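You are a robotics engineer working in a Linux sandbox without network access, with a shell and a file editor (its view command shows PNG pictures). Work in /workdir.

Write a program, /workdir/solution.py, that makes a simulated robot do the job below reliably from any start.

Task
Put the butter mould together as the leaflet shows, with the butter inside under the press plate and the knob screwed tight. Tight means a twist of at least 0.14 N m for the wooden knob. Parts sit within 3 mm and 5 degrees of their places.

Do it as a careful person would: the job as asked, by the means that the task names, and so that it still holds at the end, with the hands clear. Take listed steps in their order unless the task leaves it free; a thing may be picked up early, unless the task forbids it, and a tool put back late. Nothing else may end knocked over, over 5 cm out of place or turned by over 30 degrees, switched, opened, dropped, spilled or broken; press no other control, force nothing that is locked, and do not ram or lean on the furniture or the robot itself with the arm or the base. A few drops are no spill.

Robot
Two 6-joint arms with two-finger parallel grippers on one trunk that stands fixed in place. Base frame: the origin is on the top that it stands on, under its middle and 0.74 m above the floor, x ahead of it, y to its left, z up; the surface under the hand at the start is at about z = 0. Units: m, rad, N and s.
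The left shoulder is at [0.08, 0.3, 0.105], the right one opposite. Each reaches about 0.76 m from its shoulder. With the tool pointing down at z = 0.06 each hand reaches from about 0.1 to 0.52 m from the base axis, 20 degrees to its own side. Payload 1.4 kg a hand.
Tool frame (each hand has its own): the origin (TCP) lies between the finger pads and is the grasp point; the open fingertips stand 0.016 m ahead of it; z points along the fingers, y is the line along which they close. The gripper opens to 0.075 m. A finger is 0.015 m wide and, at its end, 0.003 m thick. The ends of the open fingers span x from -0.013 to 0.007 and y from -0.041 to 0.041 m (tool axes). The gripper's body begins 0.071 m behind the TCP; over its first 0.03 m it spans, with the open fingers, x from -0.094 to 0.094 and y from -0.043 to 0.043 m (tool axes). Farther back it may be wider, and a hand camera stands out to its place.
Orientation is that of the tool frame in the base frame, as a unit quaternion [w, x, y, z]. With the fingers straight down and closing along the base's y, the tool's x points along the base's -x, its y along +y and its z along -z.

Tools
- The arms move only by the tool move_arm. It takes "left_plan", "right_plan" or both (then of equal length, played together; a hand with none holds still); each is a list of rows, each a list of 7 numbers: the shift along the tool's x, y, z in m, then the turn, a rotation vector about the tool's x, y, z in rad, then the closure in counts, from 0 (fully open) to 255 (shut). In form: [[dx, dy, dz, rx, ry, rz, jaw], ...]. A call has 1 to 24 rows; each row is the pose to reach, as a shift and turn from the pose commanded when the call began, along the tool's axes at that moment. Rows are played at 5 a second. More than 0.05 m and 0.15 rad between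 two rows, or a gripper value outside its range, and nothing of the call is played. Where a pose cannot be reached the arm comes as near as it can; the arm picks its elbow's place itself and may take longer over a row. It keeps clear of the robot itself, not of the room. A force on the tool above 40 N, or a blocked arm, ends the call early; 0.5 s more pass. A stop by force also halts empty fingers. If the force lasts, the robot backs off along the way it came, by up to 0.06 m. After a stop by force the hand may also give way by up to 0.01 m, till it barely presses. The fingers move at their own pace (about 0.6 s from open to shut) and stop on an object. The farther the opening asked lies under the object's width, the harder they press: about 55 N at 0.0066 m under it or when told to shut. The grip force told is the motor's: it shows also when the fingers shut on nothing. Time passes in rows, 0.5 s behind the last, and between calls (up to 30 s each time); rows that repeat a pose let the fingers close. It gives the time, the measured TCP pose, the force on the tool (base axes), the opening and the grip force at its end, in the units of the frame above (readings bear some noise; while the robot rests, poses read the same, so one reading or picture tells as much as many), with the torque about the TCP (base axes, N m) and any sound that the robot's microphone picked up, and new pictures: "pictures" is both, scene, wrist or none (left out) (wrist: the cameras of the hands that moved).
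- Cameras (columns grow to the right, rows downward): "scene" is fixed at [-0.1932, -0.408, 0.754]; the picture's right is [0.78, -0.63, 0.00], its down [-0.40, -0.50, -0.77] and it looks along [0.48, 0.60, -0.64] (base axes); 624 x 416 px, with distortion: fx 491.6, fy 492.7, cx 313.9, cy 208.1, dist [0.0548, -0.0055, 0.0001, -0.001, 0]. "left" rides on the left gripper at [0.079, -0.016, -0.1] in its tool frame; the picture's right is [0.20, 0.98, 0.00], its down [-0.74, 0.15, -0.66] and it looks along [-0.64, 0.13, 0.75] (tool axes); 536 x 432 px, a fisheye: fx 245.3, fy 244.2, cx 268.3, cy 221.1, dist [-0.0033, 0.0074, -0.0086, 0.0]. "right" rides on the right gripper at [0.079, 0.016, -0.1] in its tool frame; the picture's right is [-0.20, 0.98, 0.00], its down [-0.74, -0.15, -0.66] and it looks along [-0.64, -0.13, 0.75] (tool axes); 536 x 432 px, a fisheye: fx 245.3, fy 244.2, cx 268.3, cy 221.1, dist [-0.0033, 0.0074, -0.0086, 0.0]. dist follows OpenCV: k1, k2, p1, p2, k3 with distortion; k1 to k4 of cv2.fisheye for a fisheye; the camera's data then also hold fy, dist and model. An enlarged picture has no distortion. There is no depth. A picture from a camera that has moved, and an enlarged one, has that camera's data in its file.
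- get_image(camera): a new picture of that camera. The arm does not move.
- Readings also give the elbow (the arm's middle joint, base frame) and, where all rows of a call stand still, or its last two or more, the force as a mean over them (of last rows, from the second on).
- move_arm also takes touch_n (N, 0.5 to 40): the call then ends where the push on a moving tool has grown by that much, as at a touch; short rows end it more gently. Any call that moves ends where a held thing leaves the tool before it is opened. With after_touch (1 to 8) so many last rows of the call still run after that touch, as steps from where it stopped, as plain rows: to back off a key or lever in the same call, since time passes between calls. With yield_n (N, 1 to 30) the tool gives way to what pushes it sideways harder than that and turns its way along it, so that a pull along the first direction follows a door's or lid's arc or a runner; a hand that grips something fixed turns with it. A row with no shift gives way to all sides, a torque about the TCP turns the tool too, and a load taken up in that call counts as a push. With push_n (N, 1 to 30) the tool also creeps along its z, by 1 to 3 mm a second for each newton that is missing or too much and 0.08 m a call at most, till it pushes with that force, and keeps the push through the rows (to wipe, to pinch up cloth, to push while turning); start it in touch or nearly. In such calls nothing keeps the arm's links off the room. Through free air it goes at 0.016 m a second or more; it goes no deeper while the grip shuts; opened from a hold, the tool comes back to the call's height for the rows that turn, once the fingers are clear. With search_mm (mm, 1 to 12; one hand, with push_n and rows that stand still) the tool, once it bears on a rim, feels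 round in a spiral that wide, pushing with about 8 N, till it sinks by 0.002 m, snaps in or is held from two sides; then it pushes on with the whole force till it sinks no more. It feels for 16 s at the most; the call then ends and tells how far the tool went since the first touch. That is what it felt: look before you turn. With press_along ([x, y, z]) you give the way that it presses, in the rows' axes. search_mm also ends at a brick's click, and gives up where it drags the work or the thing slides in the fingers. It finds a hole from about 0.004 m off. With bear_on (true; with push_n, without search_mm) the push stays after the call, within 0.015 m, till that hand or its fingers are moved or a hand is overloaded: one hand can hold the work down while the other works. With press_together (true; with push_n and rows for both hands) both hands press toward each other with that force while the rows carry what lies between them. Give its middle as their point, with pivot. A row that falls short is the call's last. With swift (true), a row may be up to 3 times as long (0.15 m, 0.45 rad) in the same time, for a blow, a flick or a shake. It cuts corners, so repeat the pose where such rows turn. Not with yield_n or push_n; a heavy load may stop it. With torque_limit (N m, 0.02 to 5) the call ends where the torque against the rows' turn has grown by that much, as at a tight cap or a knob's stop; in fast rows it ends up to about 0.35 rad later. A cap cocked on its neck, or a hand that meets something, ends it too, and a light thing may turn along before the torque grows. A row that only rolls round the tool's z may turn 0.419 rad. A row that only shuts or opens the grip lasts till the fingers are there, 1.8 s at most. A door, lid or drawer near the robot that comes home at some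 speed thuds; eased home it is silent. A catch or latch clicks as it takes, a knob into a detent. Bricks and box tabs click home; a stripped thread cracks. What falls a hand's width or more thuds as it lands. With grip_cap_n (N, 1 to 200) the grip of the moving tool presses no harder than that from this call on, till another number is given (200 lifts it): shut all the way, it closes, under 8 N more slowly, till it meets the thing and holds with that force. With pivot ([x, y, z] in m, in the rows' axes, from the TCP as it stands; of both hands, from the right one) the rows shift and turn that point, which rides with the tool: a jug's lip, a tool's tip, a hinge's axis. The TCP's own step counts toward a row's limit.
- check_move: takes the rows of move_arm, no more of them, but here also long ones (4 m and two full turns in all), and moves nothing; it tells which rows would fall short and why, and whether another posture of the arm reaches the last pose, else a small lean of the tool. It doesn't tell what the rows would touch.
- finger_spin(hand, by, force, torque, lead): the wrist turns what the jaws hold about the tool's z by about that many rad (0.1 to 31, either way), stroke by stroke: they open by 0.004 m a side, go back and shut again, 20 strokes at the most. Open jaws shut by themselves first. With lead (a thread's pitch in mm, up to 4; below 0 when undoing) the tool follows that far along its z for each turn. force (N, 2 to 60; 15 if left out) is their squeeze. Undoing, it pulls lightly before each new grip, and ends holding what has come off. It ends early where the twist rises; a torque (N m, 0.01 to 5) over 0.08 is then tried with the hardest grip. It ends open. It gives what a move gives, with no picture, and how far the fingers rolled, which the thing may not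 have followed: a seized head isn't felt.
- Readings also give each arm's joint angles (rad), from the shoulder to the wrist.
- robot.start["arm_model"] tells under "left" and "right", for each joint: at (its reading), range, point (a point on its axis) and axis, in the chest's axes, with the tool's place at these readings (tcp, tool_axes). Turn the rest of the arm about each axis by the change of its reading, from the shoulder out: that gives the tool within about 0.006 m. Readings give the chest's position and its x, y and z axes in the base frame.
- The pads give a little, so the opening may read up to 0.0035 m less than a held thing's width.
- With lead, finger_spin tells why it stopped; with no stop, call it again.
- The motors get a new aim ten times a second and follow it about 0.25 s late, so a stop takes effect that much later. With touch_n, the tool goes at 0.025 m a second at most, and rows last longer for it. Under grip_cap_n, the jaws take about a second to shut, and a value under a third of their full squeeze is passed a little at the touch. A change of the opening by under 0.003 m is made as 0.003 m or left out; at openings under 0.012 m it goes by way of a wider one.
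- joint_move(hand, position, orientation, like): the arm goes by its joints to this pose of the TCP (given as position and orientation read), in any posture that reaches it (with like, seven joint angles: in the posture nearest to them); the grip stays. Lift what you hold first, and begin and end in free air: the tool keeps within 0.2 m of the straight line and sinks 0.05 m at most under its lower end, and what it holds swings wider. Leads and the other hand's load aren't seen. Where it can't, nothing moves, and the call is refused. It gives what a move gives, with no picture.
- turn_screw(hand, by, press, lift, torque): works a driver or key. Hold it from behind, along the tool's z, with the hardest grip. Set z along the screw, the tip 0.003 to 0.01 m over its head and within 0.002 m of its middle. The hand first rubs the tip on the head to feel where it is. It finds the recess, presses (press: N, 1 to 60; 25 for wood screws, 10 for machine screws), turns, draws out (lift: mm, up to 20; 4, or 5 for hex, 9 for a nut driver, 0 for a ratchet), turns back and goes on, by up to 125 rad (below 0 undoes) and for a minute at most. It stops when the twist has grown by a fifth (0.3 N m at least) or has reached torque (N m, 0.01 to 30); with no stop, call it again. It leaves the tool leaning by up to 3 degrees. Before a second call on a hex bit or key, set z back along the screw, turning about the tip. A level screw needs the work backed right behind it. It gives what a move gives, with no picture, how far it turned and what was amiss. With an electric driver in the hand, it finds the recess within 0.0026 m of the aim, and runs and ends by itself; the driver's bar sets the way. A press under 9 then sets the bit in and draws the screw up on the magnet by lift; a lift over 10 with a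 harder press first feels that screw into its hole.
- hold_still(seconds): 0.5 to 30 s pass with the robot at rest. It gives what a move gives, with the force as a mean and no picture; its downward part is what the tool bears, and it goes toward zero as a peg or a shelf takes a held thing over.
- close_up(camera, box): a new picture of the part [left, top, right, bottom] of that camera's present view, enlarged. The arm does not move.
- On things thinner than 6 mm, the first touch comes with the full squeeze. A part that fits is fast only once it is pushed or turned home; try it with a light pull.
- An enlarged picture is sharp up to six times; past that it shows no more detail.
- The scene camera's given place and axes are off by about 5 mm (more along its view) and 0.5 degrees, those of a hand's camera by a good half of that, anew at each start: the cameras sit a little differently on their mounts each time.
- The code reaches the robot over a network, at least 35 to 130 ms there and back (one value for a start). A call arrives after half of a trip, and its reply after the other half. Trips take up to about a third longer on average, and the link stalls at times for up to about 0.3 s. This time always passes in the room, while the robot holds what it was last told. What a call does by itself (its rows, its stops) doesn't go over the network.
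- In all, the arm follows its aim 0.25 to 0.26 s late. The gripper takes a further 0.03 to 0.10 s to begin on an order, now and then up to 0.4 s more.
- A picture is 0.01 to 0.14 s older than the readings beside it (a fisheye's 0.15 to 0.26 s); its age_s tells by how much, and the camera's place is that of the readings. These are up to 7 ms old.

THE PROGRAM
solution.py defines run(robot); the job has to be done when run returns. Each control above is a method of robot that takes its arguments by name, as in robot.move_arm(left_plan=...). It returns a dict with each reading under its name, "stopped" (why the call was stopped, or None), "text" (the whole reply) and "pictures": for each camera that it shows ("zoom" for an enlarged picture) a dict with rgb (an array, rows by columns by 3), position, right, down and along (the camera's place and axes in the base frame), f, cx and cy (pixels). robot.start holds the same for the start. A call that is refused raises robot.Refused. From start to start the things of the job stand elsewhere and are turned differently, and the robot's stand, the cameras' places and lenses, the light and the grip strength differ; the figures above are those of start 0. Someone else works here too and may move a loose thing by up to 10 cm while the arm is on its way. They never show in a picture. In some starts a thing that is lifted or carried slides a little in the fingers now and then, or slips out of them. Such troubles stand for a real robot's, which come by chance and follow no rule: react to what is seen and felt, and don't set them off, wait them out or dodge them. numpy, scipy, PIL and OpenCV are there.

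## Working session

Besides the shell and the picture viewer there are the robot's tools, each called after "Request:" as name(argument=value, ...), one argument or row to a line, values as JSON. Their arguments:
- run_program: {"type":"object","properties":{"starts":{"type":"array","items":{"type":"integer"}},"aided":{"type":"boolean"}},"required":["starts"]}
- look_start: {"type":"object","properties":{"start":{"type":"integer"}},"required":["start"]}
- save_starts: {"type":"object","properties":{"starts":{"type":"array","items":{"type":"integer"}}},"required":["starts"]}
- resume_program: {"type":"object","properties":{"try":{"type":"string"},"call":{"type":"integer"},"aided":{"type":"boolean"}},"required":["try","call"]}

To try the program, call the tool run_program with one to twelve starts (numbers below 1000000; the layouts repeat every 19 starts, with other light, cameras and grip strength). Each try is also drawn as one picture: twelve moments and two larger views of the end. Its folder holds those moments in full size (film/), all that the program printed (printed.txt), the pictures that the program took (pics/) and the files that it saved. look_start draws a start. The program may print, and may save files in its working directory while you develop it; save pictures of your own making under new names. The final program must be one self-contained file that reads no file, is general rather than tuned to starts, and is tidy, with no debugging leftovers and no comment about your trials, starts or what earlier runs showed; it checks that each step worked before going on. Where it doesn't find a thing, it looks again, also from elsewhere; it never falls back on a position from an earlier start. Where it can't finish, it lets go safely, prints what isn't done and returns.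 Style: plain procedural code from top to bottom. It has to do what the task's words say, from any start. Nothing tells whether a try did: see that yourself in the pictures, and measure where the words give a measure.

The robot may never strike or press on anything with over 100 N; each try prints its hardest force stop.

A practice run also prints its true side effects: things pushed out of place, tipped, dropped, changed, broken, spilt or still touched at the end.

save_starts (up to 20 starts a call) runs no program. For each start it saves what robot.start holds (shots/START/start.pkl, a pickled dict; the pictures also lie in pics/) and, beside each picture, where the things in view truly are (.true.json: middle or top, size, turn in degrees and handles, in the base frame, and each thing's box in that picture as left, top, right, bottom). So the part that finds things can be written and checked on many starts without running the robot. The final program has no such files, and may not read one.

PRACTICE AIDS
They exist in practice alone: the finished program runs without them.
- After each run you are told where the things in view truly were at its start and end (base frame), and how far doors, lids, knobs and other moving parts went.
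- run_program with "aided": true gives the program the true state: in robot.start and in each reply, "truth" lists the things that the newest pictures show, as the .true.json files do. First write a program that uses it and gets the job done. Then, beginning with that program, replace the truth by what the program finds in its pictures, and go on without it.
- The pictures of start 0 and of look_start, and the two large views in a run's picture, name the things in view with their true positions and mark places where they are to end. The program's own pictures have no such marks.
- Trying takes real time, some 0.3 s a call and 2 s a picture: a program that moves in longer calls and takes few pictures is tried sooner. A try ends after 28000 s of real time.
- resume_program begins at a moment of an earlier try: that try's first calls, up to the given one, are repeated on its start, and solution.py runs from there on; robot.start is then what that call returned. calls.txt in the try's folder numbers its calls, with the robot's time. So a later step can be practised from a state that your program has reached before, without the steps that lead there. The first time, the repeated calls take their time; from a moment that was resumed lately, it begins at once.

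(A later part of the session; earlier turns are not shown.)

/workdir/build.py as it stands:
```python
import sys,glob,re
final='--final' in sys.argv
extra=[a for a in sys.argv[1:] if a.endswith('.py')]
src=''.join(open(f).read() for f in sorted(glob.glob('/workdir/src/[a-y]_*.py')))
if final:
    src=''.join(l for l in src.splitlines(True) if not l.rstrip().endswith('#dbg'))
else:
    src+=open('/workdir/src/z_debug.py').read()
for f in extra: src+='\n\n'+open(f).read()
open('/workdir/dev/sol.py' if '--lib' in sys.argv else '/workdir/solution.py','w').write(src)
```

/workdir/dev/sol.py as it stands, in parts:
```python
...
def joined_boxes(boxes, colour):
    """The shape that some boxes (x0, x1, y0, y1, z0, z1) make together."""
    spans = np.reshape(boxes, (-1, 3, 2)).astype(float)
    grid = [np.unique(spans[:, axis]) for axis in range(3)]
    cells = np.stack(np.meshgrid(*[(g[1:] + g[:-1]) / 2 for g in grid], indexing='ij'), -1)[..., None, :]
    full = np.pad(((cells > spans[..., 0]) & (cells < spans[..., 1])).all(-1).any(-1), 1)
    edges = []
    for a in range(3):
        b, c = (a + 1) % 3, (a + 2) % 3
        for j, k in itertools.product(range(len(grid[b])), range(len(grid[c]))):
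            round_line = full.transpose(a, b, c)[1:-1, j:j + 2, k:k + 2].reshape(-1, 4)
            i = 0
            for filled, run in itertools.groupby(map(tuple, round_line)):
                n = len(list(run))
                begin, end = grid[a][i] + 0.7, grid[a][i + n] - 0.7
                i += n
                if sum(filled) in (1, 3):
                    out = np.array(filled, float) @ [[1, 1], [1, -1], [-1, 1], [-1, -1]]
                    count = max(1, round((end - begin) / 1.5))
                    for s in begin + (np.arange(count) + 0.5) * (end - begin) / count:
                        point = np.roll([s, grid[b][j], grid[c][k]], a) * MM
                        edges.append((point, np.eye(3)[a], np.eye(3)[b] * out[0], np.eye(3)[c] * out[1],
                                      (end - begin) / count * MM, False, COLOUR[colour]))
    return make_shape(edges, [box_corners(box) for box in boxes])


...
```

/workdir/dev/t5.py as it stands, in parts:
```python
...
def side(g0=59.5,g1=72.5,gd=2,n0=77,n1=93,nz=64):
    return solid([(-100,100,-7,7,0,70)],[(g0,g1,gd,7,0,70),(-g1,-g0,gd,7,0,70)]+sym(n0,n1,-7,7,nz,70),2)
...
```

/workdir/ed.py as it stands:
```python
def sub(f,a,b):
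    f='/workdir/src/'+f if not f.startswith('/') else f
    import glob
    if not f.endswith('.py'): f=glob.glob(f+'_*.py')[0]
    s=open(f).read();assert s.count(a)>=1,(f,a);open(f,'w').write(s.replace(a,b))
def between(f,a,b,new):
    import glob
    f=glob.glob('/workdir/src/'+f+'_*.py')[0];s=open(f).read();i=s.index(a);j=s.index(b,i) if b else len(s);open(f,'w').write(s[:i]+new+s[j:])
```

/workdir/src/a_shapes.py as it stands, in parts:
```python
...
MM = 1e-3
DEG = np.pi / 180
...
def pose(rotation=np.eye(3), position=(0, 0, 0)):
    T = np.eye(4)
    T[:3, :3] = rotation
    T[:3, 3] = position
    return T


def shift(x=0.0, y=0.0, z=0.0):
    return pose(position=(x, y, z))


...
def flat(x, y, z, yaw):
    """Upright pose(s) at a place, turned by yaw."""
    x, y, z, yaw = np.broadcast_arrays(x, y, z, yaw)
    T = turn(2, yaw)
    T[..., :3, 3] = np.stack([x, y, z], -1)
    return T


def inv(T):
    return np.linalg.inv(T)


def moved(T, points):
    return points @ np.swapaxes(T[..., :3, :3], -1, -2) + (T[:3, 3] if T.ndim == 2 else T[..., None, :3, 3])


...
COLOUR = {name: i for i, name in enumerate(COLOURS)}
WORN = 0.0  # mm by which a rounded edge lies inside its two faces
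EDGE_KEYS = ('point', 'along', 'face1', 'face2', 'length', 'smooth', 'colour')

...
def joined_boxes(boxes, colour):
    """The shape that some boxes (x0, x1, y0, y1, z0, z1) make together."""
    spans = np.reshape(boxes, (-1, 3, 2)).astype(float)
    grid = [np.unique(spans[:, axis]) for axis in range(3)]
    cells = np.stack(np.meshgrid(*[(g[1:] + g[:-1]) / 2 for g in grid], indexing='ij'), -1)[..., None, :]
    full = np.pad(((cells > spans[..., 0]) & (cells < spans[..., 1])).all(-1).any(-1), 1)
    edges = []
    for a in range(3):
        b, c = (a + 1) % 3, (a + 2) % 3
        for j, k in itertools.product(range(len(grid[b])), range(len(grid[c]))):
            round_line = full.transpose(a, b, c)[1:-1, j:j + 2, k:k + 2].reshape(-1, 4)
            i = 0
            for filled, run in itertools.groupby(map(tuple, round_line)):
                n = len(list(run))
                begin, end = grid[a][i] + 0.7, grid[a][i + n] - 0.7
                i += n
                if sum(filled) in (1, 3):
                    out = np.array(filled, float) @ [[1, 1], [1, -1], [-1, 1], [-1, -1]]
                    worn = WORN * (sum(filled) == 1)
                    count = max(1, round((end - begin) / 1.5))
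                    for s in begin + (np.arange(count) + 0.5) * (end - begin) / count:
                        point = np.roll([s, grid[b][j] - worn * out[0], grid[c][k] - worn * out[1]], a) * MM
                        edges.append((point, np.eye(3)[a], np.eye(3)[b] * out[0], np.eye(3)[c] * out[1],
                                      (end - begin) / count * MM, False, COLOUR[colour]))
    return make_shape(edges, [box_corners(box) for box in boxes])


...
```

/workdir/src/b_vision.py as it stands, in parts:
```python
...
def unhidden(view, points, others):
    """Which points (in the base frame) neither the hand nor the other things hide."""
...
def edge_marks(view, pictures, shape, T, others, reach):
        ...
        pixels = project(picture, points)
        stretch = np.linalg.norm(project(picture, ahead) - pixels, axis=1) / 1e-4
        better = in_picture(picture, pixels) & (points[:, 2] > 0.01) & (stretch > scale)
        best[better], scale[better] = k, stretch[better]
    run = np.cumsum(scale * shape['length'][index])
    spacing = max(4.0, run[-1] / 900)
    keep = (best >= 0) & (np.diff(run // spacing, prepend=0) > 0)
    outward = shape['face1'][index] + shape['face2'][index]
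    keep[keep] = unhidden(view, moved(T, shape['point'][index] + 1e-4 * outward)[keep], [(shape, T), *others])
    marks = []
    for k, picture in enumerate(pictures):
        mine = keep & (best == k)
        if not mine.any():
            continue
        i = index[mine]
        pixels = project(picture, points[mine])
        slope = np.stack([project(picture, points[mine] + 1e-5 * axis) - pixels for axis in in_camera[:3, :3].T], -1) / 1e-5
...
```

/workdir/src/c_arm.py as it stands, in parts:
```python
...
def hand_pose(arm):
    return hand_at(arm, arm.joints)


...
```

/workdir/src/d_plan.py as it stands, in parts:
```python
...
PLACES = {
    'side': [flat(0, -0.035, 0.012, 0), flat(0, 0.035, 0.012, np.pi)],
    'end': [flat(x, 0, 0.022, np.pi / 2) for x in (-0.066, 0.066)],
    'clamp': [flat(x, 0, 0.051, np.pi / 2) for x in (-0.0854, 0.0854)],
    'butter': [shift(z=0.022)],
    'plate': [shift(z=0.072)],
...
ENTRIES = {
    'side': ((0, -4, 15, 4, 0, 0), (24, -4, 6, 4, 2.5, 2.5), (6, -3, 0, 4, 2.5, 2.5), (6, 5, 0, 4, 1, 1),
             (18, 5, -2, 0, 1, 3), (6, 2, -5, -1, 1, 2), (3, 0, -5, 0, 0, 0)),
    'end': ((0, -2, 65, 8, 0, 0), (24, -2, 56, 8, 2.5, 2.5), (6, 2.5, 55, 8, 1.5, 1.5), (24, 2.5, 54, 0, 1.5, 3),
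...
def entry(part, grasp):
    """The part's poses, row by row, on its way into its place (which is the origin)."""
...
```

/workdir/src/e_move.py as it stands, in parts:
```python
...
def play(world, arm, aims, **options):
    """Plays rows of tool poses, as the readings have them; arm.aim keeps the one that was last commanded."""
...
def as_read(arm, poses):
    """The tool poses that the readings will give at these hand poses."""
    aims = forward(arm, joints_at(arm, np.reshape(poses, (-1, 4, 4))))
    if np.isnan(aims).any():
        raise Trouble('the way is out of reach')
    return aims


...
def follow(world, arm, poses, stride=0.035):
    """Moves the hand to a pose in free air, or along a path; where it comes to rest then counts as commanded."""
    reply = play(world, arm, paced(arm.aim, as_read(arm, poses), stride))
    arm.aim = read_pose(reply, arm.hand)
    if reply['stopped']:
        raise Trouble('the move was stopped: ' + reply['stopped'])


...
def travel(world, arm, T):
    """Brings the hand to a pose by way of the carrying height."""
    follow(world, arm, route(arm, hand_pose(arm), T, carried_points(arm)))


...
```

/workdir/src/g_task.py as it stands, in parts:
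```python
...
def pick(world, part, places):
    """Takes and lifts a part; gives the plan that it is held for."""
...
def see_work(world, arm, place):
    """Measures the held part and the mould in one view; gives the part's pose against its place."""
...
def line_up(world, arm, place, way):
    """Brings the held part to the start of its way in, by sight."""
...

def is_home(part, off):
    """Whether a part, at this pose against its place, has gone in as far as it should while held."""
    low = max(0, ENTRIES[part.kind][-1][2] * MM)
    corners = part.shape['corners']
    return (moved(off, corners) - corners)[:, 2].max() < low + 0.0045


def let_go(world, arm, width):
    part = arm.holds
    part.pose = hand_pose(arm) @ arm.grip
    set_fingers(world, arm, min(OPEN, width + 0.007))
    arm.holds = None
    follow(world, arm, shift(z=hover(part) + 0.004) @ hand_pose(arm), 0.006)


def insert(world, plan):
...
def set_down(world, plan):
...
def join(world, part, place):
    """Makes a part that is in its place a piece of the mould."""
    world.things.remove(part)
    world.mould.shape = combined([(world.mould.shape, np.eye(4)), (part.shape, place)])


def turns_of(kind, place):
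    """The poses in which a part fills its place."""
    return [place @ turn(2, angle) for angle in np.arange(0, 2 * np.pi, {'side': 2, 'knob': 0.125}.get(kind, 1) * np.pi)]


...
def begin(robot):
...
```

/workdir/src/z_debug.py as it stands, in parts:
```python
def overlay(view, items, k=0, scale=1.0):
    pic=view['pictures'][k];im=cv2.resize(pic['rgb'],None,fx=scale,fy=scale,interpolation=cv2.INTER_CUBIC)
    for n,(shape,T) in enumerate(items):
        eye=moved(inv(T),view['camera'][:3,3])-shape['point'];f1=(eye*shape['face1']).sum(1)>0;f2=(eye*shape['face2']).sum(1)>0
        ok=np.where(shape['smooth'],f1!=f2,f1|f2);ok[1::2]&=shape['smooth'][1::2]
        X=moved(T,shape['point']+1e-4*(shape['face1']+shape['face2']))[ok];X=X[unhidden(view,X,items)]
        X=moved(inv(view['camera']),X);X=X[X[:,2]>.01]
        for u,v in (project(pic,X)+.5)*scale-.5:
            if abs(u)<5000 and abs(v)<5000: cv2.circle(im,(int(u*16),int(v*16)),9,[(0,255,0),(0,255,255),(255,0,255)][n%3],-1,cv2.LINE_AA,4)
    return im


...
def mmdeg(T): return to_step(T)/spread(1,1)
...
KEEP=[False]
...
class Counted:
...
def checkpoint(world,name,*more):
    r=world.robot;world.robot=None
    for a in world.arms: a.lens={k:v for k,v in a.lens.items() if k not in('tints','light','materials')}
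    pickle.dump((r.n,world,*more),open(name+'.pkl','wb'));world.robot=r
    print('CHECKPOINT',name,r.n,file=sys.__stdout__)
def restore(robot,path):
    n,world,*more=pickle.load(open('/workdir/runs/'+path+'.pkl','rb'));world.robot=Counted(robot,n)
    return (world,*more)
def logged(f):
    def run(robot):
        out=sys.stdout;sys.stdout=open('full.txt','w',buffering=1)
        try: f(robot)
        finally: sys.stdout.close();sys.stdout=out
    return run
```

```bash
cd /workdir; d=runs/013_start2; tail -8 $d/full.txt | cut -c1-200; head -30 $d/full.txt | cut -c1-150; ls $d/film; cat > dev/t_worn.py <<'EOF'
import sys,glob,pickle,re
sys.path.insert(0,'/workdir/dev')
src=open('/workdir/dev/sol.py').read()
for worn in (0,.2,.3,.4,.5):
    S={};exec(src.replace('WORN = 0.0','WORN = %f'%worn),S)
    np=S['np'];out=[]
    for f in sorted(glob.glob('/workdir/runs/013_start2/k*_load.pkl'))[:12]:
        view,kind,guess,others=pickle.load(open(f,'rb'))
        hand=view['screens'][0][1]
        T=guess
        for _ in range(3): found=S['fit'](view,S['SHAPES'][kind],T,S['spread']((3,.5,3),(.3,3,.3)),others);T=found['pose']
        if not out: ref=S['inv'](hand)@guess
        g=S['inv'](ref)@S['inv'](hand)@T
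        out.append(np.r_[S['mmdeg'](g)[[0,2,4]],found['match']*100])
    print(worn,*out)
EOF
python3 build.py --lib; python3 dev/t_worn.py
```

```text
  load 0.51 [ 0.1 -0.4 -0.7 -0.3 -0.   0.1] mould 0.75 off [ 0.6 -0.8 -2.1 -0.1  0.3 -0.1]
TRIAL side [-0.  0.  0. -0.] True [ 0.6 -0.8 -2.1 -0.1  0.3 -0.1] [0.0, 0.3, 0.2] [('mould side', None, 0), ('mould side', None, 0)]
pick side left pitch 0.0 
  refit side holder 0.68 583 [ 0.4  1.6 -0.4 -0.1 -0.5  0.2]
  refit side 0.63 254 [ 0.3 -0.  -0.1  0.  -0.3 -0.1]
  refit side 0.58 249 [-0.4 -0.2  0.1  0.   0.1 -0.1]
  width 0.0133
   [call 199 move_arm: stopped in row 4 (left hand): the held thing left the tool; the commanded pose is now the measured one | []]
pick side left pitch 0.0 
  refit side holder 0.59 460 [ 0.7 -1.1  0.2  0.3  0.  -0.1]
  refit side 0.62 294 [-0.3 -0.2 -0.6  0.   0.5 -0.1]
  refit side 0.57 288 [-0.9  0.  -0.1  0.  -0.1 -0.2]
  width 0.0133
  load 0.60 [ 0.7 -0.7 -1.2  0.5 -0.5  0.2] mould 0.75 off [-1.1 -0.2 24.1 -0.5  3.2 -0.3]
  load 0.51 [ 0.1 -0.2 -0.1 -0.1 -0.1  0.1] mould 0.75 off [-3.4  0.5 22.5 -0.2  3.9 -0.2]
  load 0.49 [ 1.7 -0.1  2.9 -0.4 -2.2 -0.3] mould 0.75 off [ 1.2 -0.   4.7 -0.1 -1.9  0.2]
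TRIAL side [ 0.   1.4 -1.1  0.5] False [ 1.2 -0.   4.7 -0.1 -1.9  0.2] [1.4, -0.5, 2.5] [('mould side', None, 0), ('mould side', None, 3)]
  load 0.58 [ 1.1 -0.2 -2.2 -0.  -0.8 -0. ] mould 0.74 off [-0.3  0.5 18.5 -0.3 -2.8  0.2]
  load 0.52 [ 0.1 -0.1  0.  -0.1 -0.1  0. ] mould 0.77 off [-1.1 -0.5 25.3 -0.1  3.3  0.2]
  load 0.49 [ 0.  -0.1  0.  -0.1 -0.   0. ] mould 0.77 off [-1.7 -0.4 21.8  0.   3.9  0.2]
  load 0.50 [-0.  -0.3 -0.6 -0.   0.   0.2] mould 0.77 off [ 0.6 -0.5 -2.2 -0.3  0.1  0.1]
TRIAL side [-0.6 -0.2  1.  -0.1] True [ 0.6 -0.5 -2.2 -0.3  0.1  0.1] [0.8, -1.4, -0.7] [('mould side', None, 0), ('mould side', None, 0)]
  load 0.52 [ 0.   0.2  0.5  0.  -0.  -0.1] mould 0.75 off [-2.2  0.5 22.3 -0.3  0.4 -0.1]
  load 0.52 [ 0.   0.2  0.1  0.1 -0.  -0.1] mould 0.73 off [-2.2  0.3 24.7  0.5  3.6 -0.1]
  load 0.49 [ 0.1 -0.  -0.2  0.  -0.  -0. ] mould 0.73 off [-2.7  0.1 22.4 -0.1  3.8 -0.2]
  load 0.47 [-0.9  0.5  1.   0.3  0.7 -0. ] mould 0.77 off [-0.2  0.1 -0.9  0.3  0.6  0.1]
TRIAL side [ 0.1 -1.4  0.8  0. ] True [-0.2  0.1 -0.9  0.3  0.6  0.1] [-0.3, 0.1, 0.2] [('mould side', None, 0), ('mould side', None, 0)]
  load 0.51 [ 0.5 -0.2 -0.2 -0.2 -0.4  0. ] mould 0.75 off [-1.9  0.5 20.   0.2  0.4  0. ]
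  load 0.52 [ 0.5 -0.2 -0.8 -0.1 -0.4  0. ] mould 0.77 off [-1.7 -0.3 23.9  0.1  3.4  0.1]
  load 0.53 [-0.   0.1  0.   0.1  0.   0. ] mould 0.77 off [-2.7  0.3 22.1  0.4  3.8  0.1]
  load 0.52 [ 0.  -0.4 -0.5 -0.3 -0.   0.1] mould 0.75 off [ 0.5 -0.8 -2.4 -0.7 -0.1 -0.1]
TRIAL side [-0.5  0.9 -0.6 -0.1] True [ 0.5 -0.8 -2.4 -0.7 -0.1 -0.1] [0.4, -0.3, 1.9] [('mould side', None, 0), ('mould side', None, 0)]
  load 0.57 [ 0.   0.5  0.5  0.2 -0.  -0.1] mould 0.75 off [-2.  -0.  21.2 -0.8  0.1 -0.2]
  load 0.52 [ 0.  -0.1  0.1 -0.  -0.   0. ] mould 0.75 off [-1.2 -0.6 24.3  0.3  3.5  0. ]
  load 0.50 [ 0.  0.  0.  0. -0. -0.] mould 0.71 off [-2.7  0.2 24.2  0.2  4.1  0. ]
  load 0.50 [-0.1 -0.3 -0.4 -0.1  0.1  0.1] mould 0.75 off [ 0.5 -0.8 -2.3 -0.1 -0.2 -0.1]
TRIAL side [-1.1 -0.3 -0.9 -0.3] True [ 0.5 -0.8 -2.3 -0.1 -0.2 -0.1] [-0.2, -1.0, 1.1] [('mould side', None, 0), ('mould side', None, 0)]
  load 0.49 [-0.   0.2  0.6  0.1  0.  -0.1] mould 0.67 off [-0.2 -0.  20.5 -0.   0.1 -0.2]
00_0s.png
01_13s.png
02_33s.png
03_45s.png
04_94s.png
05_107s.png
06_137s.png
07_157s.png
08_189s.png
09_215s.png
10_260s.png
11_278s.png
0 [ 0.8 -1.2 -0.5 59.8] [ 0.8 -1.2 -0.6 51.2] [ 2.9  1.1 -3.1 48.2] [ 3.7 -0.6 -3.6 58.5] [ 3.7 -0.5 -3.6 51.6] [ 3.7 -0.4 -3.7 49.4] [ 3.8 -1.  -3.6 50.8] [ 3.7 -0.5 -3.7 51.8] [ 3.6 -0.2 -3.6 51.3] [ 3.8 -0.6 -3.7 48.8] [ 2.5  0.8 -2.8 47.8] [ 3.7 -0.3 -3.6 51.7]
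0.2 [ 0. -0. -0.  0.] [ 0.4 -2.4 -0.5 47.4] [ 4.3 -3.1 -4.4 43.5] [ 3.3 -2.  -3.6 47.7] [ 3.3 -1.8 -3.6 50. ] [ 3.2 -1.5 -3.5 49.8] [ 3.1 -1.5 -3.4 43.4] [ 2.9 -1.1 -3.2 49.5] [ 3.  -1.3 -3.3 49.8] [ 3.1 -1.5 -3.4 43.8] [ 3.2 -1.5 -3.5 52.3] [ 3.7 -2.2 -3.9 55.3]
0.3 [ 0. -0. -0.  0.] [ 0.7 -1.2 -0.5  0. ] [ 4.4 -3.2 -4.4 41.1] [ 5.1  3.4 -5.1 41.9] [ 3.3 -1.8 -3.6 51.5] [ 3.2 -1.5 -3.5 48.1] [ 3.2 -1.6 -3.5 45.8] [ 2.9 -1.2 -3.2 48.9] [ 3.  -1.4 -3.3 48.5] [ 3.1 -1.5 -3.4 43.9] [ 3.2 -1.5 -3.5 52.8] [ 3.7 -2.3 -4.  57.4]
0.4 [ 0. -0. -0.  0.] [ 2.2  2.7 -1.9 41.3] [ 4.4 -3.2 -4.4 40.6] [ 3.9  4.9 -4.1 36. ] [ 3.7 -2.2 -3.9 35.5] [ 3.1 -1.4 -3.4 47.6] [ 3.2 -1.7 -3.5 45. ] [ 4.7 -3.4 -4.7 42.1] [ 3.  -1.3 -3.3 47.9] [ 3.1 -1.5 -3.4 42.8] [ 3.1 -1.5 -3.5 51.5] [ 3.7 -2.3 -4.  55.6]
0.5 [ 0. -0. -0.  0.] [ 0.3 -1.9 -0.4  0. ] [ 4.3 -3.1 -4.4 41.4] [ 2.8  6.2 -3.3 46.6] [ 3.3 -1.8 -3.6 51.3] [ 3.2 -1.5 -3.5 50.3] [ 3.  -1.4 -3.3 42. ] [ 2.9 -1.2 -3.2 49.8] [ 2.9 -1.3 -3.3 48.2] [ 3.1 -1.5 -3.4 43.5] [ 3.1 -1.5 -3.5 53.2] [ 3.7 -2.2 -4.  55.5]
```

```bash
cd /workdir; python3 - <<'EOF'
from ed import *
sub('b',"shape['point'][index] + 1e-4 * outward","shape['point'][index] + (WORN + 0.1) * MM * outward")
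sub('z',"shape['point']+1e-4*(shape['face1']+shape['face2']))[ok];X=X[unhidden(view,X,items)]","shape['point']+(WORN+.1)*MM*(shape['face1']+shape['face2']))[ok];X=moved(T,shape['point'])[ok][unhidden(view,X,items)]")
EOF
python3 build.py --lib; python3 dev/t_worn.py
```

```text
0 [ 0.8 -1.2 -0.5 59.8] [ 0.8 -1.2 -0.6 51.2] [ 2.9  1.1 -3.1 48.2] [ 3.7 -0.6 -3.6 58.5] [ 3.7 -0.5 -3.6 51.6] [ 3.7 -0.4 -3.7 49.4] [ 3.8 -1.  -3.6 50.8] [ 3.7 -0.5 -3.7 51.8] [ 3.6 -0.2 -3.6 51.3] [ 3.8 -0.6 -3.7 48.8] [ 2.5  0.8 -2.8 47.8] [ 3.7 -0.3 -3.6 51.7]
0.2 [ 0.5  3.8 -0.2 55.4] [ 0.3  1.6 -0.5 50. ] [ 3.7  3.2 -3.6 50.9] [ 3.1  2.9 -3.1 56.8] [ 3.   2.7 -3.1 50.3] [ 3.3  3.5 -3.2 49.8] [ 3.1  0.7 -3.4 50.1] [ 3.3  1.6 -3.4 48.8] [ 3.2  2.4 -3.2 50.4] [ 3.3  1.7 -3.4 46.1] [ 3.   0.9 -3.4 51.3] [ 3.1  2.8 -3.2 49.2]
0.3 [ 0.4  4.5 -0.1 56.6] [ 0.4  4.4 -0.1 50.9] [ 2.6  4.7 -2.7 50.6] [ 3.   3.7 -3.  55.9] [ 2.9  4.5 -2.9 52.5] [ 2.9  4.4 -2.9 50.3] [ 2.9  4.1 -2.9 49. ] [ 2.9  4.5 -2.9 53. ] [ 2.9  4.2 -2.9 52.4] [ 2.9  4.4 -2.9 49.1] [ 2.9  4.2 -2.9 49.2] [ 3.   4.5 -3.1 52.4]
0.4 [ 0.6  5.6 -0.2 55.4] [ 0.2  4.9  0.1 49.6] [ 3.6  5.5 -3.6 50.1] [ 3.   5.7 -2.9 53.8] [ 2.9  5.7 -2.9 51.1] [ 3.   5.6 -2.9 50. ] [ 2.8  4.4 -2.8 48.6] [ 2.9  5.7 -2.9 52.8] [ 3.   5.6 -2.9 50.7] [ 3.   5.6 -2.9 48.7] [ 2.9  4.3 -3.  49.4] [ 3.5  5.4 -3.5 50.1]
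0.5 [ 0.5  6.6 -0.5 54.9] [ 1.1  4.  -0.8 47.4] [ 3.   6.4 -3.1 48.2] [ 3.5  5.  -3.4 52.8] [ 2.9  5.4 -2.8 48.6] [ 3.5  5.5 -3.5 46.9] [ 2.9  4.7 -3.  48.1] [ 3.5  4.9 -3.4 48.6] [ 3.1  5.2 -3.1 47.1] [ 3.7  4.8 -3.6 45.5] [ 2.9  5.3 -2.9 48.5] [ 3.   5.3 -3.1 50.8]
```

```bash
cd /workdir
python3 - <<'EOF'
from ed import *
sub('b',"shape['point'][index] + (WORN + 0.1) * MM * outward","shape['point'][index] + 1e-4 * outward")
sub('z',"(WORN+.1)*MM","1e-4")
sub('a',"grid[b][j] - worn * out[0], grid[c][k] - worn * out[1]]","grid[b][j], grid[c][k]]")
sub('a',"                    worn = WORN * (sum(filled) == 1)\n","")
sub('a',"WORN = 0.0  # mm by which a rounded edge lies inside its two faces\n","")
sub('d',"(24, -4, 6, 4, 2.5, 2.5), (6, -3, 0, 4, 2.5, 2.5)","(24, -4, 5, 4, 3, 3), (6, -3, -1, 4, 3, 3)")
sub('d',"(6, 5, 0, 4, 1, 1)","(6, 5, -1, 4, 1, 1)")
sub('d',"(18, 5, -2, 0, 1, 3), (6, 2, -5, -1, 1, 2), (3, 0, -5, 0, 0, 0)","(18, 5, -3, 0, 1, 3), (6, 2, -6, -1, 1, 2), (3, 0, -5, 0, 0, 0)")
between('g','def is_home(','def let_go(','''def proud(part, off):
    """How high the highest corner of a part stands over its place."""
    corners = part.shape['corners']
    return (moved(off, corners) - corners)[:, 2].max()


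def sink(world, arm, place, top, bottom):
    """Lowers a part that is in its guides, with a slight shake."""
    rows = np.arange(1, 19)
    way = flat(MM * np.sin(rows * np.pi / 2), 1.3 * MM * np.sin(rows * np.pi / 3), np.interp(rows, (0, 15), (top, bottom)), 0)
    play(world, arm, as_read(arm, world.mould.pose @ place @ way @ inv(arm.grip)))


''')
EOF
cat > dev/x_trials.py <<'EOF'
def trials(world,plan,n,rng):
    arm,place=plan.arm,plan.place;part=arm.holds;way=entry(part,plan.grasp)
    travel(world, arm, shift(z=0.005) @ world.mould.pose @ place @ way[0] @ inv(arm.grip))
    for k in range(n+3):
        line_up(world,arm,place,way)
        miss=rng.uniform(-1,1,4)*(1.3,1.3,1.5,.5 if part.kind=='side' else .8)*(k<n-1)
        reply=play(world,arm,as_read(arm,world.mould.pose@place@flat(*miss[:3]*MM,miss[3]*DEG)@way[1:]@inv(arm.grip)))
        off=see_work(world,arm,place)
        tr=lambda:[(t['foot_top_z'],t.get('tilt')) for t in world.robot.truth if part.kind in t['name'] and 'holder' not in t['name'] and np.linalg.norm(t['centre'][:2]-(world.mould.pose@place)[:2,3])<.02]
        ok=proud(part,off)<{'side':.004,'end':.055,'clamp':.003,'butter':.058,'plate':.007}[part.kind]
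        print('TRIAL',part.kind,miss,ok,mmdeg(off),reply[arm.hand+'_wrist_force'],tr())
        if ok and k>=n-1: break
        follow(world,arm,shift(z=way[0,2,3]+.002-off[2,3])@hand_pose(arm),.005)
    if part.kind in('end','butter'):
        sink(world,arm,place,way[-1,2,3],-.005 if part.kind=='end' else .024);off=see_work(world,arm,place);print('TRIAL sunk',mmdeg(off),tr())
@logged
def run(robot):
    rng=np.random.default_rng(1);KEEP[0]=False
    world=begin(Counted(robot));checkpoint(world,'survey')
    for kind,places in PLACES.items():
      places=list(places)
      while places:
        part=next(t for t in world.things if t.kind==kind)
        plan=pick(world,part,[T for place in places for T in turns_of(kind, place)]);checkpoint(world,kind+'%d'%len(places),plan)
        if plan.place is None: set_down(world,plan);continue
        if kind=='knob': return
        trials(world,plan,{'side':1,'butter':1}.get(kind,4),rng)
        let_go(world,plan.arm,plan.width);join(world,part,plan.place)
        places=[T for T in places if np.linalg.norm((T - plan.place)[:3, 3]) > 0.01]
EOF
python3 build.py dev/x_trials.py
```

```text
(no output)
```

Request:
run_program(
  starts=[4,5,8],
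  aided=true,
)

```text
start 4: the program crashed; ended at 657 s after 506 calls; force stops 0; side effects: none; picture: runs/014_start4/film.png
truly, at the start (base frame, m): mould base middle [0.227, -0.047, 0.011], turned -173.0 degrees; mould side middle [0.184, 0.187, 0.045], turned 78.0 degrees; mould end middle [0.414, 0.203, 0.04], turned -65.0 degrees; mould clamp middle [0.335, -0.283, 0.02], turned -13.0 degrees; mould side middle [0.242, 0.175, 0.045], turned 78.0 degrees; mould end middle [0.439, 0.149, 0.04], turned -65.0 degrees; mould clamp middle [0.477, 0.02, 0.02], turned 27.0 degrees; butter block middle [0.459, -0.212, 0.029], turned -86.0 degrees; press plate middle [0.208, -0.364, 0.016], turned -137.0 degrees; wooden knob middle [0.555, -0.293, 0.019], turned 172.0 degrees; butter dish middle [0.459, -0.212, 0.005], turned -86.0 degrees; end holder middle [0.427, 0.176, 0.012], turned -65.0 degrees; side holder middle [0.213, 0.181, 0.012], turned -102.0 degrees; leaflet middle [0.672, 0.049, 0.133], turned -91.0 degrees; scrubbing brush middle [0.71, 0.473, 0.042], turned -96.0 degrees
truly, at the end (base frame, m): mould base middle [0.227, -0.047, 0.011], turned -173.0 degrees; mould side middle [0.231, -0.082, 0.047], turned 7.0 degrees; mould end middle [0.292, -0.039, 0.052], turned -173.0 degrees; mould clamp middle [0.312, -0.037, 0.072], turned 7.0 degrees; mould side middle [0.222, -0.013, 0.047], turned -173.0 degrees; mould end middle [0.16, -0.055, 0.052], turned -173.0 degrees; mould clamp middle [0.142, -0.058, 0.072], turned 7.0 degrees; butter block middle [0.223, -0.046, 0.047], turned -173.0 degrees; press plate middle [0.225, -0.047, 0.088], turned -173.0 degrees; wooden knob middle [0.555, -0.293, 0.019],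 turned 172.0 degrees; side holder middle [0.213, 0.181, 0.012], turned -102.0 degrees; butter dish middle [0.459, -0.212, 0.005], turned -86.0 degrees; end holder middle [0.426, 0.177, 0.012], turned -65.0 degrees
CHECKPOINT survey 34
CHECKPOINT side2 44
CHECKPOINT side1 73
CHECKPOINT end2 124
CHECKPOINT end1 198
CHECKPOINT clamp2 284
CHECKPOINT clamp1 348
CHECKPOINT butter1 418
CHECKPOINT plate1 444
Traceback (most recent call last):
  File "solution.py", line 1349, in run
    try: f(robot)
         ~^^^^^^^
  File "solution.py", line 1377, in run
    plan=pick(world,part,[T for place in places for T in turns_of(kind, place)]);checkpoint(world,kind+'%d'%len(places),plan)
  File "solution.py", line 1138, in pick
    plan = plan_move(world, part, places)
  File "solution.py", line 809, in plan_move
    raise Trouble(f'neither hand can bring the {part.kind} to its place')
<run_path>.Trouble: neither hand can bring the knob to its place

start 5: the program ran to its end; ended at 752 s after 561 calls; force stops 0; side effects: bm knob is still touched; picture: runs/014_start5/film.png
truly, at the start (base frame, m): mould base middle [0.277, 0.307, 0.011], turned -157.0 degrees; mould side middle [0.193, 0.583, 0.045], turned 116.0 degrees; mould end middle [0.402, 0.558, 0.04], turned -55.0 degrees; mould clamp middle [0.164, 0.116, 0.02], turned 78.0 degrees; mould side middle [0.247, 0.609, 0.045], turned 116.0 degrees; mould end middle [0.436, 0.509, 0.04], turned -55.0 degrees; mould clamp middle [0.315, 0.109, 0.02], turned 128.0 degrees; butter block middle [0.45, 0.036, 0.029], turned -91.0 degrees; press plate middle [0.139, -0.089, 0.016], turned 15.0 degrees; wooden knob middle [0.324, -0.098, 0.019], turned 43.0 degrees; leaflet middle [0.639, 0.325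, 0.133], turned -93.0 degrees; end holder middle [0.419, 0.534, 0.012], turned -55.0 degrees; butter dish middle [0.45, 0.036, 0.005], turned -91.0 degrees; side holder middle [0.22, 0.596, 0.012], turned -64.0 degrees
truly, at the end (base frame, m): mould base middle [0.277, 0.307, 0.011], turned -157.0 degrees; mould side middle [0.263, 0.34, 0.047], turned -157.0 degrees; mould end middle [0.214, 0.281, 0.052], turned -157.0 degrees; mould clamp middle [0.356, 0.34, 0.072], turned 23.0 degrees; mould side middle [0.29, 0.275, 0.047], turned 23.0 degrees; mould end middle [0.338, 0.333, 0.052], turned -157.0 degrees; mould clamp middle [0.197, 0.274, 0.072], turned 23.0 degrees; butter block middle [0.273, 0.306, 0.047], turned 23.0 degrees; press plate middle [0.281, 0.308, 0.093], turned 23.0 degrees; wooden knob middle [0.323, -0.097, 0.036], turned 42.0 degrees; butter dish middle [0.45, 0.036, 0.005], turned -91.0 degrees
CHECKPOINT survey 34
CHECKPOINT side2 42
CHECKPOINT side1 71
CHECKPOINT end2 95
CHECKPOINT end1 174
CHECKPOINT clamp2 248
CHECKPOINT clamp1 314
CHECKPOINT butter1 402
CHECKPOINT plate1 434
CHECKPOINT knob1 561

start 8: the program crashed; ended at 675 s after 502 calls; force stops 0; side effects: none; picture: runs/014_start8/film.png
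truly, at the start (base frame, m): mould base middle [0.287, 0.02, 0.011], turned -179.0 degrees; mould side middle [0.205, 0.26, 0.045], turned 84.0 degrees; mould end middle [0.468, 0.196, 0.04], turned -79.0 degrees; mould clamp middle [0.326, -0.144, 0.02], turned 9.0 degrees; mould side middle [0.265, 0.253, 0.045], turned 84.0 degrees; mould end middle [0.48, 0.137, 0.04], turned -79.0 degrees; mould clamp middle [0.2, -0.349, 0.02], turned 141.0 degrees; butter block middle [0.469, -0.229, 0.029], turned -85.0 degrees; press plate middle [0.445, -0.411, 0.016], turned -34.0 degrees; wooden knob middle [0.272, -0.218, 0.019], turned 131.0 degrees; butter dish middle [0.469, -0.229, 0.005], turned -85.0 degrees; end holder middle [0.474, 0.167, 0.012], turned -79.0 degrees; side holder middle [0.235, 0.257, 0.012], turned -96.0 degrees; leaflet middle [0.65, -0.05, 0.133], turned -92.0 degrees; scrubbing brush middle [0.71, 0.473, 0.042], turned -96.0 degrees
truly, at the end (base frame, m): mould base middle [0.287, 0.019, 0.011], turned -179.0 degrees; mould side middle [0.288, -0.015, 0.047], turned 1.0 degrees; mould end middle [0.353, 0.021, 0.052], turned -179.0 degrees; mould clamp middle [0.201, 0.017, 0.072], turned 1.0 degrees; mould side middle [0.286, 0.054, 0.047], turned -179.0 degrees; mould end middle [0.22, 0.018, 0.052], turned -179.0 degrees; mould clamp middle [0.373, 0.021, 0.072], turned -179.0 degrees; butter block middle [0.286, 0.019, 0.047], turned -179.0 degrees; press plate middle [0.286, 0.02, 0.088], turned 1.0 degrees; wooden knob middle [0.272, -0.218, 0.019], turned 131.0 degrees; side holder middle [0.235, 0.257, 0.012], turned -96.0 degrees; end holder middle [0.474, 0.167, 0.012], turned -79.0 degrees; butter dish middle [0.469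, -0.229, 0.005], turned -85.0 degrees; leaflet middle [0.65, -0.05, 0.133], turned -92.0 degrees
CHECKPOINT survey 34
CHECKPOINT side2 42
CHECKPOINT side1 67
CHECKPOINT end2 92
CHECKPOINT end1 166
CHECKPOINT clamp2 252
CHECKPOINT clamp1 335
CHECKPOINT butter1 409
CHECKPOINT plate1 436
Traceback (most recent call last):
  File "solution.py", line 1349, in run
    try: f(robot)
         ~^^^^^^^
  File "solution.py", line 1377, in run
    plan=pick(world,part,[T for place in places for T in turns_of(kind, place)]);checkpoint(world,kind+'%d'%len(places),plan)
  File "solution.py", line 1138, in pick
    plan = plan_move(world, part, places)
  File "solution.py", line 809, in plan_move
    raise Trouble(f'neither hand can bring the {part.kind} to its place')
<run_path>.Trouble: neither hand can bring the knob to its place
```

```bash
cd /workdir; for d in $(ls -d runs/* | tail -3); do echo $d; grep -E "TRIAL|call|pick" $d/full.txt | cut -c1-160; done
```

```text
runs/014_start4
pick side left pitch 0.0 
TRIAL side [ 0.  0. -0.  0.] True [ 0.6 -0.7 -1.9  0.3 -0.3  0.1] [-1.2, 0.8, -1.3] [([0.012, 0.083], 1)]
pick side left pitch 0.0 
TRIAL side [-0. -0.  0. -0.] False [ 1.8 -0.2  5.3 -1.1 -0.6  0.2] [-0.2, 0.5, -0.6] [([0.019, 0.091], 2)]
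TRIAL side [ 0. -0.  0.  0.] True [ 0.8 -1.  -2.3 -0.7 -0.1  0. ] [0.0, 0.4, -0.2] [([0.012, 0.082], 1)]
pick end left pitch 0.2 
TRIAL end [-0.4  0.7 -0.6 -0.1] True [ 2.1 -0.2 53.6  0.4 -1.5 -0.2] [0.2, 0.4, -0.1] [([0.077, 0.138], 1)]
TRIAL end [-1.  -0.3 -0.9 -0.4] True [ 1.2 -0.1 51.1 -0.2 -0.6 -0.5] [0.9, -0.1, 0.0] [([0.073, 0.135], 1)]
TRIAL end [ 0.7 -0.6 -0.   0.8] True [ 0.8 -0.1 51.1 -0.4  0.4  0.6] [0.3, -0.9, 0.3] [([0.073, 0.134], 1)]
TRIAL end [ 0.  0.  0. -0.] True [ 1.3 -0.3 50.7 -0.4 -0.6 -0.1] [0.5, -1.6, 1.1] [([0.073, 0.134], 1)]
TRIAL sunk [ 2.  -0.9 -0.1 -0.4 -1.2 -0.1] [([0.022, 0.083], 1)]
pick end left pitch 0.2 
TRIAL end [-0.9  1.2  0.  -0.6] True [ 1.6  0.2 44.6 -0.1  0.2 -0.5] [0.0, 0.6, 0.2] [([0.068, 0.128], 0)]
TRIAL end [0.3 0.7 0.3 0.7] False [-1.   1.6 59.   0.5 -1.4 -0. ] [-0.2, -0.7, 4.3] [([0.082, 0.143], 1)]
TRIAL end [-1.2  0.1 -0.1 -0.7] True [ 1.2  0.1 50.   0.3  0.2 -0.8] [0.2, 0.4, 0.5] [([0.073, 0.134], 1)]
TRIAL end [ 0.  0.  0. -0.] True [ 1.4  0.4 47.8 -0.   0.1 -0.2] [1.4, -1.4, 0.3] [([0.071, 0.132], 0)]
TRIAL sunk [ 1.1  0.1 -0.3  0.4 -0.6 -0.1] [([0.022, 0.083], 1)]
pick clamp left pitch 0.3 
TRIAL clamp [0.9 0.  0.  0.4] False [-0.5  1.3  6.9  0.1  1.6  0.2] [0.3, -0.5, 7.5] [([0.057, 0.101], 2)]
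TRIAL clamp [-0.9  0.8  0.5  0.5] False [-2.6 -0.1 19.9 -0.5 -6.9  0.4] [-0.5, 0.4, 8.0] [([0.065, 0.117], 6)]
TRIAL clamp [-0.8  0.8 -0.9 -0.7] True [-1.7 -0.2  0.4  0.1  0.9 -0.6] [0.2, 0.3, 2.8] [([0.052, 0.093], 0)]
TRIAL clamp [ 0.  0.  0. -0.] True [-1.2  0.2  0.2  0.4  0.6  0.3] [1.1, -1.2, 1.8] [([0.052, 0.092], 0)]
pick clamp right pitch 0.1 
TRIAL clamp [-0.6 -1.3  0.4  0.4] True [ 1.4 -0.1 -0.2 -0.  -0.5  0.4] [-1.2, -0.4, 1.6] [([0.052, 0.092], 0)]
TRIAL clamp [ 0.9 -0.6 -0.9  0.2] False [ 1.5 -3.7  6.1 -0.8 -0.9 -0. ] [1.2, -0.4, 3.7] [([0.058, 0.099], 1)]
TRIAL clamp [ 0.8  1.2 -1.  -0. ] True [ 1.5 -0.6 -0.  -0.1 -0.5 -0.2] [0.1, 0.8, 1.2] [([0.052, 0.092], 0)]
TRIAL clamp [ 0. -0.  0. -0.] True [ 0.8 -0.4  0.2  0.2 -0.7 -0.1] [2.2, 1.3, 2.3] [([0.052, 0.093], 1)]
pick butter right pitch 0.2 
TRIAL butter [0. 0. 0. 0.] True [ 0.1 -0.8 54.  -0.1 -0.5 -0.2] [0.2, -0.4, -2.0] [([0.086, 0.138], 1)]
TRIAL sunk [ 2.9  0.5 26.   0.8 -1.4 -0.3] [([0.058, 0.11], 1)]
pick plate right pitch 0.1 
TRIAL plate [ 0.4 -0.7  0.8 -0.5] True [-0.6  0.3  5.3 -0.  -1.2 -0.6] [-1.3, -0.9, -0.3] [([0.075, 0.109], 1)]
TRIAL plate [ 0.9 -1.1  1.  -0.5] True [ 0.9 -1.2  3.9  0.6 -1.1 -0.2] [-2.0, -0.2, -0.1] [([0.074, 0.108], 1)]
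TRIAL plate [-0.3 -0.5  0.6 -0.5] True [ 0.8 -0.6  4.7  0.1 -1.1 -0.5] [-1.1, -0.5, -0.9] [([0.074, 0.108], 1)]
TRIAL plate [-0. -0. -0. -0.] True [-1.1 -1.   4.3 -0.1 -1.1  0.3] [0.2, -0.5, -0.7] [([0.074, 0.108], 1)]
runs/014_start5
pick side left pitch 0.0 
TRIAL side [ 0.  0. -0.  0.] True [ 0.9 -0.3  0.9  0.5 -0.8 -0.3] [-0.8, -0.7, 4.0] [([0.012, 0.083], 1)]
pick side left pitch 0.2 
TRIAL side [-0. -0.  0. -0.] True [ 0.1  0.1 -0.3  0.2  0.5  0. ] [1.1, 0.5, 3.6] [([0.012, 0.082], 0)]
pick end left pitch 0.1 
TRIAL end [ 0.1 -1.2  0.8  0.1] True [ 1.8  0.2 50.7  1.  -0.6  0. ] [-0.2, 0.0, 0.4] [([0.073, 0.135], 1)]
TRIAL end [-0.4  0.7 -0.6 -0.1] True [-1.2  0.3 47.1 -0.2 -1.8 -0.4] [-1.0, 0.1, -0.3] [([0.071, 0.132], 1)]
TRIAL end [-1.  -0.3 -0.9 -0.4] True [ 1.8 -0.2 49.3  1.7  0.5 -0.7] [-0.2, -1.0, -0.7] [([0.073, 0.133], 1)]
TRIAL end [ 0. -0. -0.  0.] True [ 1.5 -0.4 47.3  0.3  1.4 -0.3] [0.7, 0.1, 0.0] [([0.071, 0.131], 0)]
TRIAL sunk [ 1.6  0.9 -0.1 -0.1 -3.4 -0.4] [([0.022, 0.084], 2)]
pick end left pitch 0.1 
TRIAL end [ 1.2  0.6  0.1 -0.4] True [ 3.9 -0.1 45.4  0.  -1.9 -1. ] [-0.5, -0.1, -0.5] [([0.068, 0.129], 1)]
TRIAL end [-0.9  1.2  0.  -0.6] True [ 1.6 -0.6 47.6 -0.1 -0.4 -0.7] [-0.1, -0.4, 0.0] [([0.07, 0.131], 1)]
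TRIAL end [0.3 0.7 0.3 0.7] True [ 2.1 -0.6 48.5 -0.3 -1.2  0.4] [-0.5, -0.4, -0.1] [([0.071, 0.131], 0)]
TRIAL end [-0.  0. -0. -0.] True [ 1.5 -0.2 47.3 -0.1 -0.7 -0.5] [-0.2, 0.5, -1.4] [([0.07, 0.13], 0)]
TRIAL sunk [ 2.5 -0.  -1.3  0.4 -1.   0. ] [([0.022, 0.082], 1)]
pick clamp left pitch 0.0 
TRIAL clamp [ 0.4  0.9  0.3 -0.4] True [-0.7  0.3 -0.   0.3 -0.  -0.3] [0.5, -0.8, 4.7] [([0.052, 0.093], 0)]
TRIAL clamp [0.9 0.  0.  0.4] False [ 0.1  3.   6.2 -0.3 -0.   0.6] [0.4, -0.7, 5.3] [([0.058, 0.099], 1)]
TRIAL clamp [-0.9  0.8  0.5  0.5] False [ 0.4  0.3  3.  -0.4 -4.2  0.3] [-0.6, 0.3, 2.2] [([0.051, 0.099], 4)]
TRIAL clamp [-0.  0. -0. -0.] True [-1.4 -0.6 -0.1 -0.1  0.5  0.2] [-0.1, -0.7, 1.8] [([0.052, 0.093], 0)]
pick clamp left pitch 0.0 
TRIAL clamp [ 0.9  0.9  1.1 -0. ] True [ 1.3 -0.1 -0.6  0.4 -0.  -0.3] [-0.8, 1.2, 2.7] [([0.052, 0.092], 1)]
TRIAL clamp [-0.6 -1.3  0.4  0.4] False [-0.6 -3.3  5.5  0.6  0.3  0.4] [0.1, -1.9, 10.5] [([0.058, 0.099], 1)]
TRIAL clamp [ 0.9 -0.6 -0.9  0.2] False [-0.  -1.7  5.5  0.9  0.7  0.7] [-0.5, -1.9, 12.1] [([0.058, 0.098], 1)]
TRIAL clamp [ 0.  0. -0. -0.] False [-0.9 -4.   5.9  0.2  0.4  0. ] [0.4, -2.2, 10.1] [([0.058, 0.099], 1)]
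TRIAL clamp [ 0. -0.  0. -0.] True [-0.1 -0.2 -0.6  0.6  0.2 -0. ] [-0.7, -0.4, 5.2] [([0.052, 0.092], 1)]
pick butter left pitch 0.2 
TRIAL butter [0. 0. 0. 0.] True [ 0.3 -1.2 54.6 -0.2 -0.2 -0.2] [-0.1, -0.1, -1.3] [([0.086, 0.137], 0)]
TRIAL sunk [-2.2 -1.2 30.4 -0.4  2.9 -0.3] [([0.057, 0.108], 0)]
pick plate left pitch 0.0 
TRIAL plate [ 0.4 -0.7  0.8 -0.5] False [ 0.1 -0.3  9.2 -0.3 -0.5 -0.9] [-1.5, 0.8, 5.3] [([0.078, 0.114], 1)]
TRIAL plate [ 0.9 -1.1  1.  -0.5] False [-0.8 -1.   9.9 -0.2  0.1 -1.2] [-2.0, 0.8, 3.8] [([0.08, 0.113], 1)]
TRIAL plate [-0.3 -0.5  0.6 -0.5] False [ 0.6 -1.   9.9 -0.6 -3.  -0.7] [-1.7, 0.3, 8.1] [([0.077, 0.116], 3)]
TRIAL plate [-0. -0. -0. -0.] False [ 0.8 -0.5  9.8 -0.7 -2.2 -0.2] [-1.8, 0.5, 6.6] [([0.078, 0.115], 2)]
TRIAL plate [-0.  0. -0.  0.] False [ 1.3  0.8 18.3 -0.2 -2.6 -0.2] [-1.8, 1.6, 12.0] [([0.074, 0.12], 7)]
TRIAL plate [ 0. -0.  0.  0.] False [ 1.7 -0.5 18.  -0.9 -1.5 -1.1] [-2.7, 1.2, 11.1] [([0.073, 0.121], 7)]
TRIAL plate [ 0. -0.  0. -0.] False [ 1.6 -0.2 17.8 -1.1 -1.4 -0.5] [-2.7, 0.6, 11.0] [([0.073, 0.121], 8)]
pick knob left pitch 0.0 
runs/014_start8
pick side left pitch 0.0 
TRIAL side [ 0.  0. -0.  0.] True [-0.7  0.2 -0.4  0.2  0.6 -0.3] [1.0, 0.8, -0.7] [([0.012, 0.082], 0)]
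pick side left pitch 0.0 
TRIAL side [-0. -0.  0. -0.] True [ 1.  -1.   0.9 -0.2 -0.1 -0.2] [-0.9, 0.1, 1.7] [([0.012, 0.084], 1)]
pick end left pitch 0.2 
TRIAL end [ 0.1 -1.2  0.8  0.1] True [ 1.3 -0.7 51.9  1.  -1.  -0.2] [0.3, -0.4, 0.3] [([0.075, 0.137], 2)]
TRIAL end [-0.4  0.7 -0.6 -0.1] True [ 0.8 -0.3 51.1 -0.1 -0.   0. ] [-0.3, 0.5, -0.6] [([0.073, 0.134], 1)]
TRIAL end [-1.  -0.3 -0.9 -0.4] True [ 0.5 -0.4 50.6 -0.   0.1 -0.9] [-0.1, 0.4, 0.2] [([0.072, 0.133], 1)]
TRIAL end [ 0. -0. -0.  0.] True [ 0.6 -0.5 51.5  0.2 -0.5 -0. ] [0.1, -0.2, 0.0] [([0.073, 0.134], 1)]
TRIAL sunk [ 1.8 -0.6  0.1  0.3 -1.2  0.1] [([0.022, 0.083], 1)]
pick end left pitch 0.3 
TRIAL end [ 1.2  0.6  0.1 -0.4] True [ 2.   0.9 51.   0.9 -1.1 -0.6] [1.2, -1.2, 1.1] [([0.074, 0.135], 1)]
TRIAL end [-0.9  1.2  0.  -0.6] False [-2.9  3.4 59.6  1.3 -1.7 -0.4] [0.3, -0.4, 5.5] [([0.082, 0.143], 2)]
TRIAL end [0.3 0.7 0.3 0.7] True [ 0.7  0.8 52.   0.6 -0.5  0.5] [-0.4, 1.6, -0.3] [([0.074, 0.136], 1)]
TRIAL end [-0.  0. -0. -0.] True [ 1.   1.  50.9  0.4 -1.  -0.2] [0.2, -0.3, -0.4] [([0.073, 0.134], 1)]
TRIAL sunk [ 1.4  0.8 -0.2  0.4 -0.9 -0.2] [([0.022, 0.083], 1)]
pick clamp right pitch 0.1 
TRIAL clamp [ 0.4  0.9  0.3 -0.4] False [-3.4 -0.  21.5 -0.2  0.  -0.2] [0.1, 0.4, 9.8] [([0.075, 0.117], 1)]
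TRIAL clamp [0.9 0.  0.  0.4] False [-2.8 -0.6 23.2 -1.  -0.2  0.1] [-0.4, -0.4, 13.1] [([0.075, 0.116], 2)]
TRIAL clamp [-0.9  0.8  0.5  0.5] True [ 0.4  0.5  0.4  0.4 -1.5  0.4] [0.3, 0.6, 1.4] [([0.052, 0.095], 2)]
TRIAL clamp [-0.  0. -0. -0.] False [ 0.6 -2.2  5.5 -0.3 -0.9 -0.1] [-0.2, 1.5, 5.6] [([0.058, 0.099], 1)]
TRIAL clamp [ 0.  0.  0. -0.] True [ 0.7  0.4 -0.6  0.6 -0.3  0.3] [1.0, -0.1, 1.9] [([0.052, 0.092], 0)]
pick clamp right pitch 0.3 
TRIAL clamp [-0.6 -1.3  0.4  0.4] False [ 2.2 -3.5  5.8  0.  -1.   0.8] [0.1, 0.2, 3.9] [([0.058, 0.099], 1)]
TRIAL clamp [ 0.9 -0.6 -0.9  0.2] True [ 1.9 -0.5 -0.3  0.6 -1.   0. ] [1.1, 1.6, 1.9] [([0.052, 0.092], 1)]
TRIAL clamp [ 0.8  1.2 -1.  -0. ] True [ 2.2 -0.  -0.5  0.6 -0.9 -0. ] [2.8, 1.6, 2.2] [([0.052, 0.093], 1)]
TRIAL clamp [ 0. -0.  0. -0.] True [ 1.3 -0.2  1.7  0.4 -0.9  0.6] [0.9, 0.4, 0.5] [([0.054, 0.095], 1)]
pick butter right pitch 0.4 
TRIAL butter [0. 0. 0. 0.] True [ 2.5 -1.9 52.6  0.  -2.3 -0.3] [-0.1, 0.0, -2.3] [([0.076, 0.128], 1)]
TRIAL sunk [ 2.4 -1.1 23.8 -0.5  0.3  0. ] [([0.047, 0.1], 1)]
pick plate right pitch 0.3 
TRIAL plate [ 0.4 -0.7  0.8 -0.5] True [-0.1  0.2  5.1 -0.7  0.9 -0.1] [-1.0, -0.8, -1.8] [([0.074, 0.108], 1)]
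TRIAL plate [ 0.9 -1.1  1.  -0.5] False [ 0.7 -0.2  8.9  0.3  2.8 -0. ] [-0.9, -0.4, -1.7] [([0.074, 0.11], 2)]
TRIAL plate [-0.3 -0.5  0.6 -0.5] True [-0.4  0.3  5.1 -0.1  1.5  0.4] [0.4, 1.7, 0.0] [([0.074, 0.108], 1)]
TRIAL plate [-0. -0. -0. -0.] True [ 0.1 -1.1  4.4 -0.1  1.2  0.2] [-0.2, 0.7, -1.0] [([0.073, 0.108], 1)]
```

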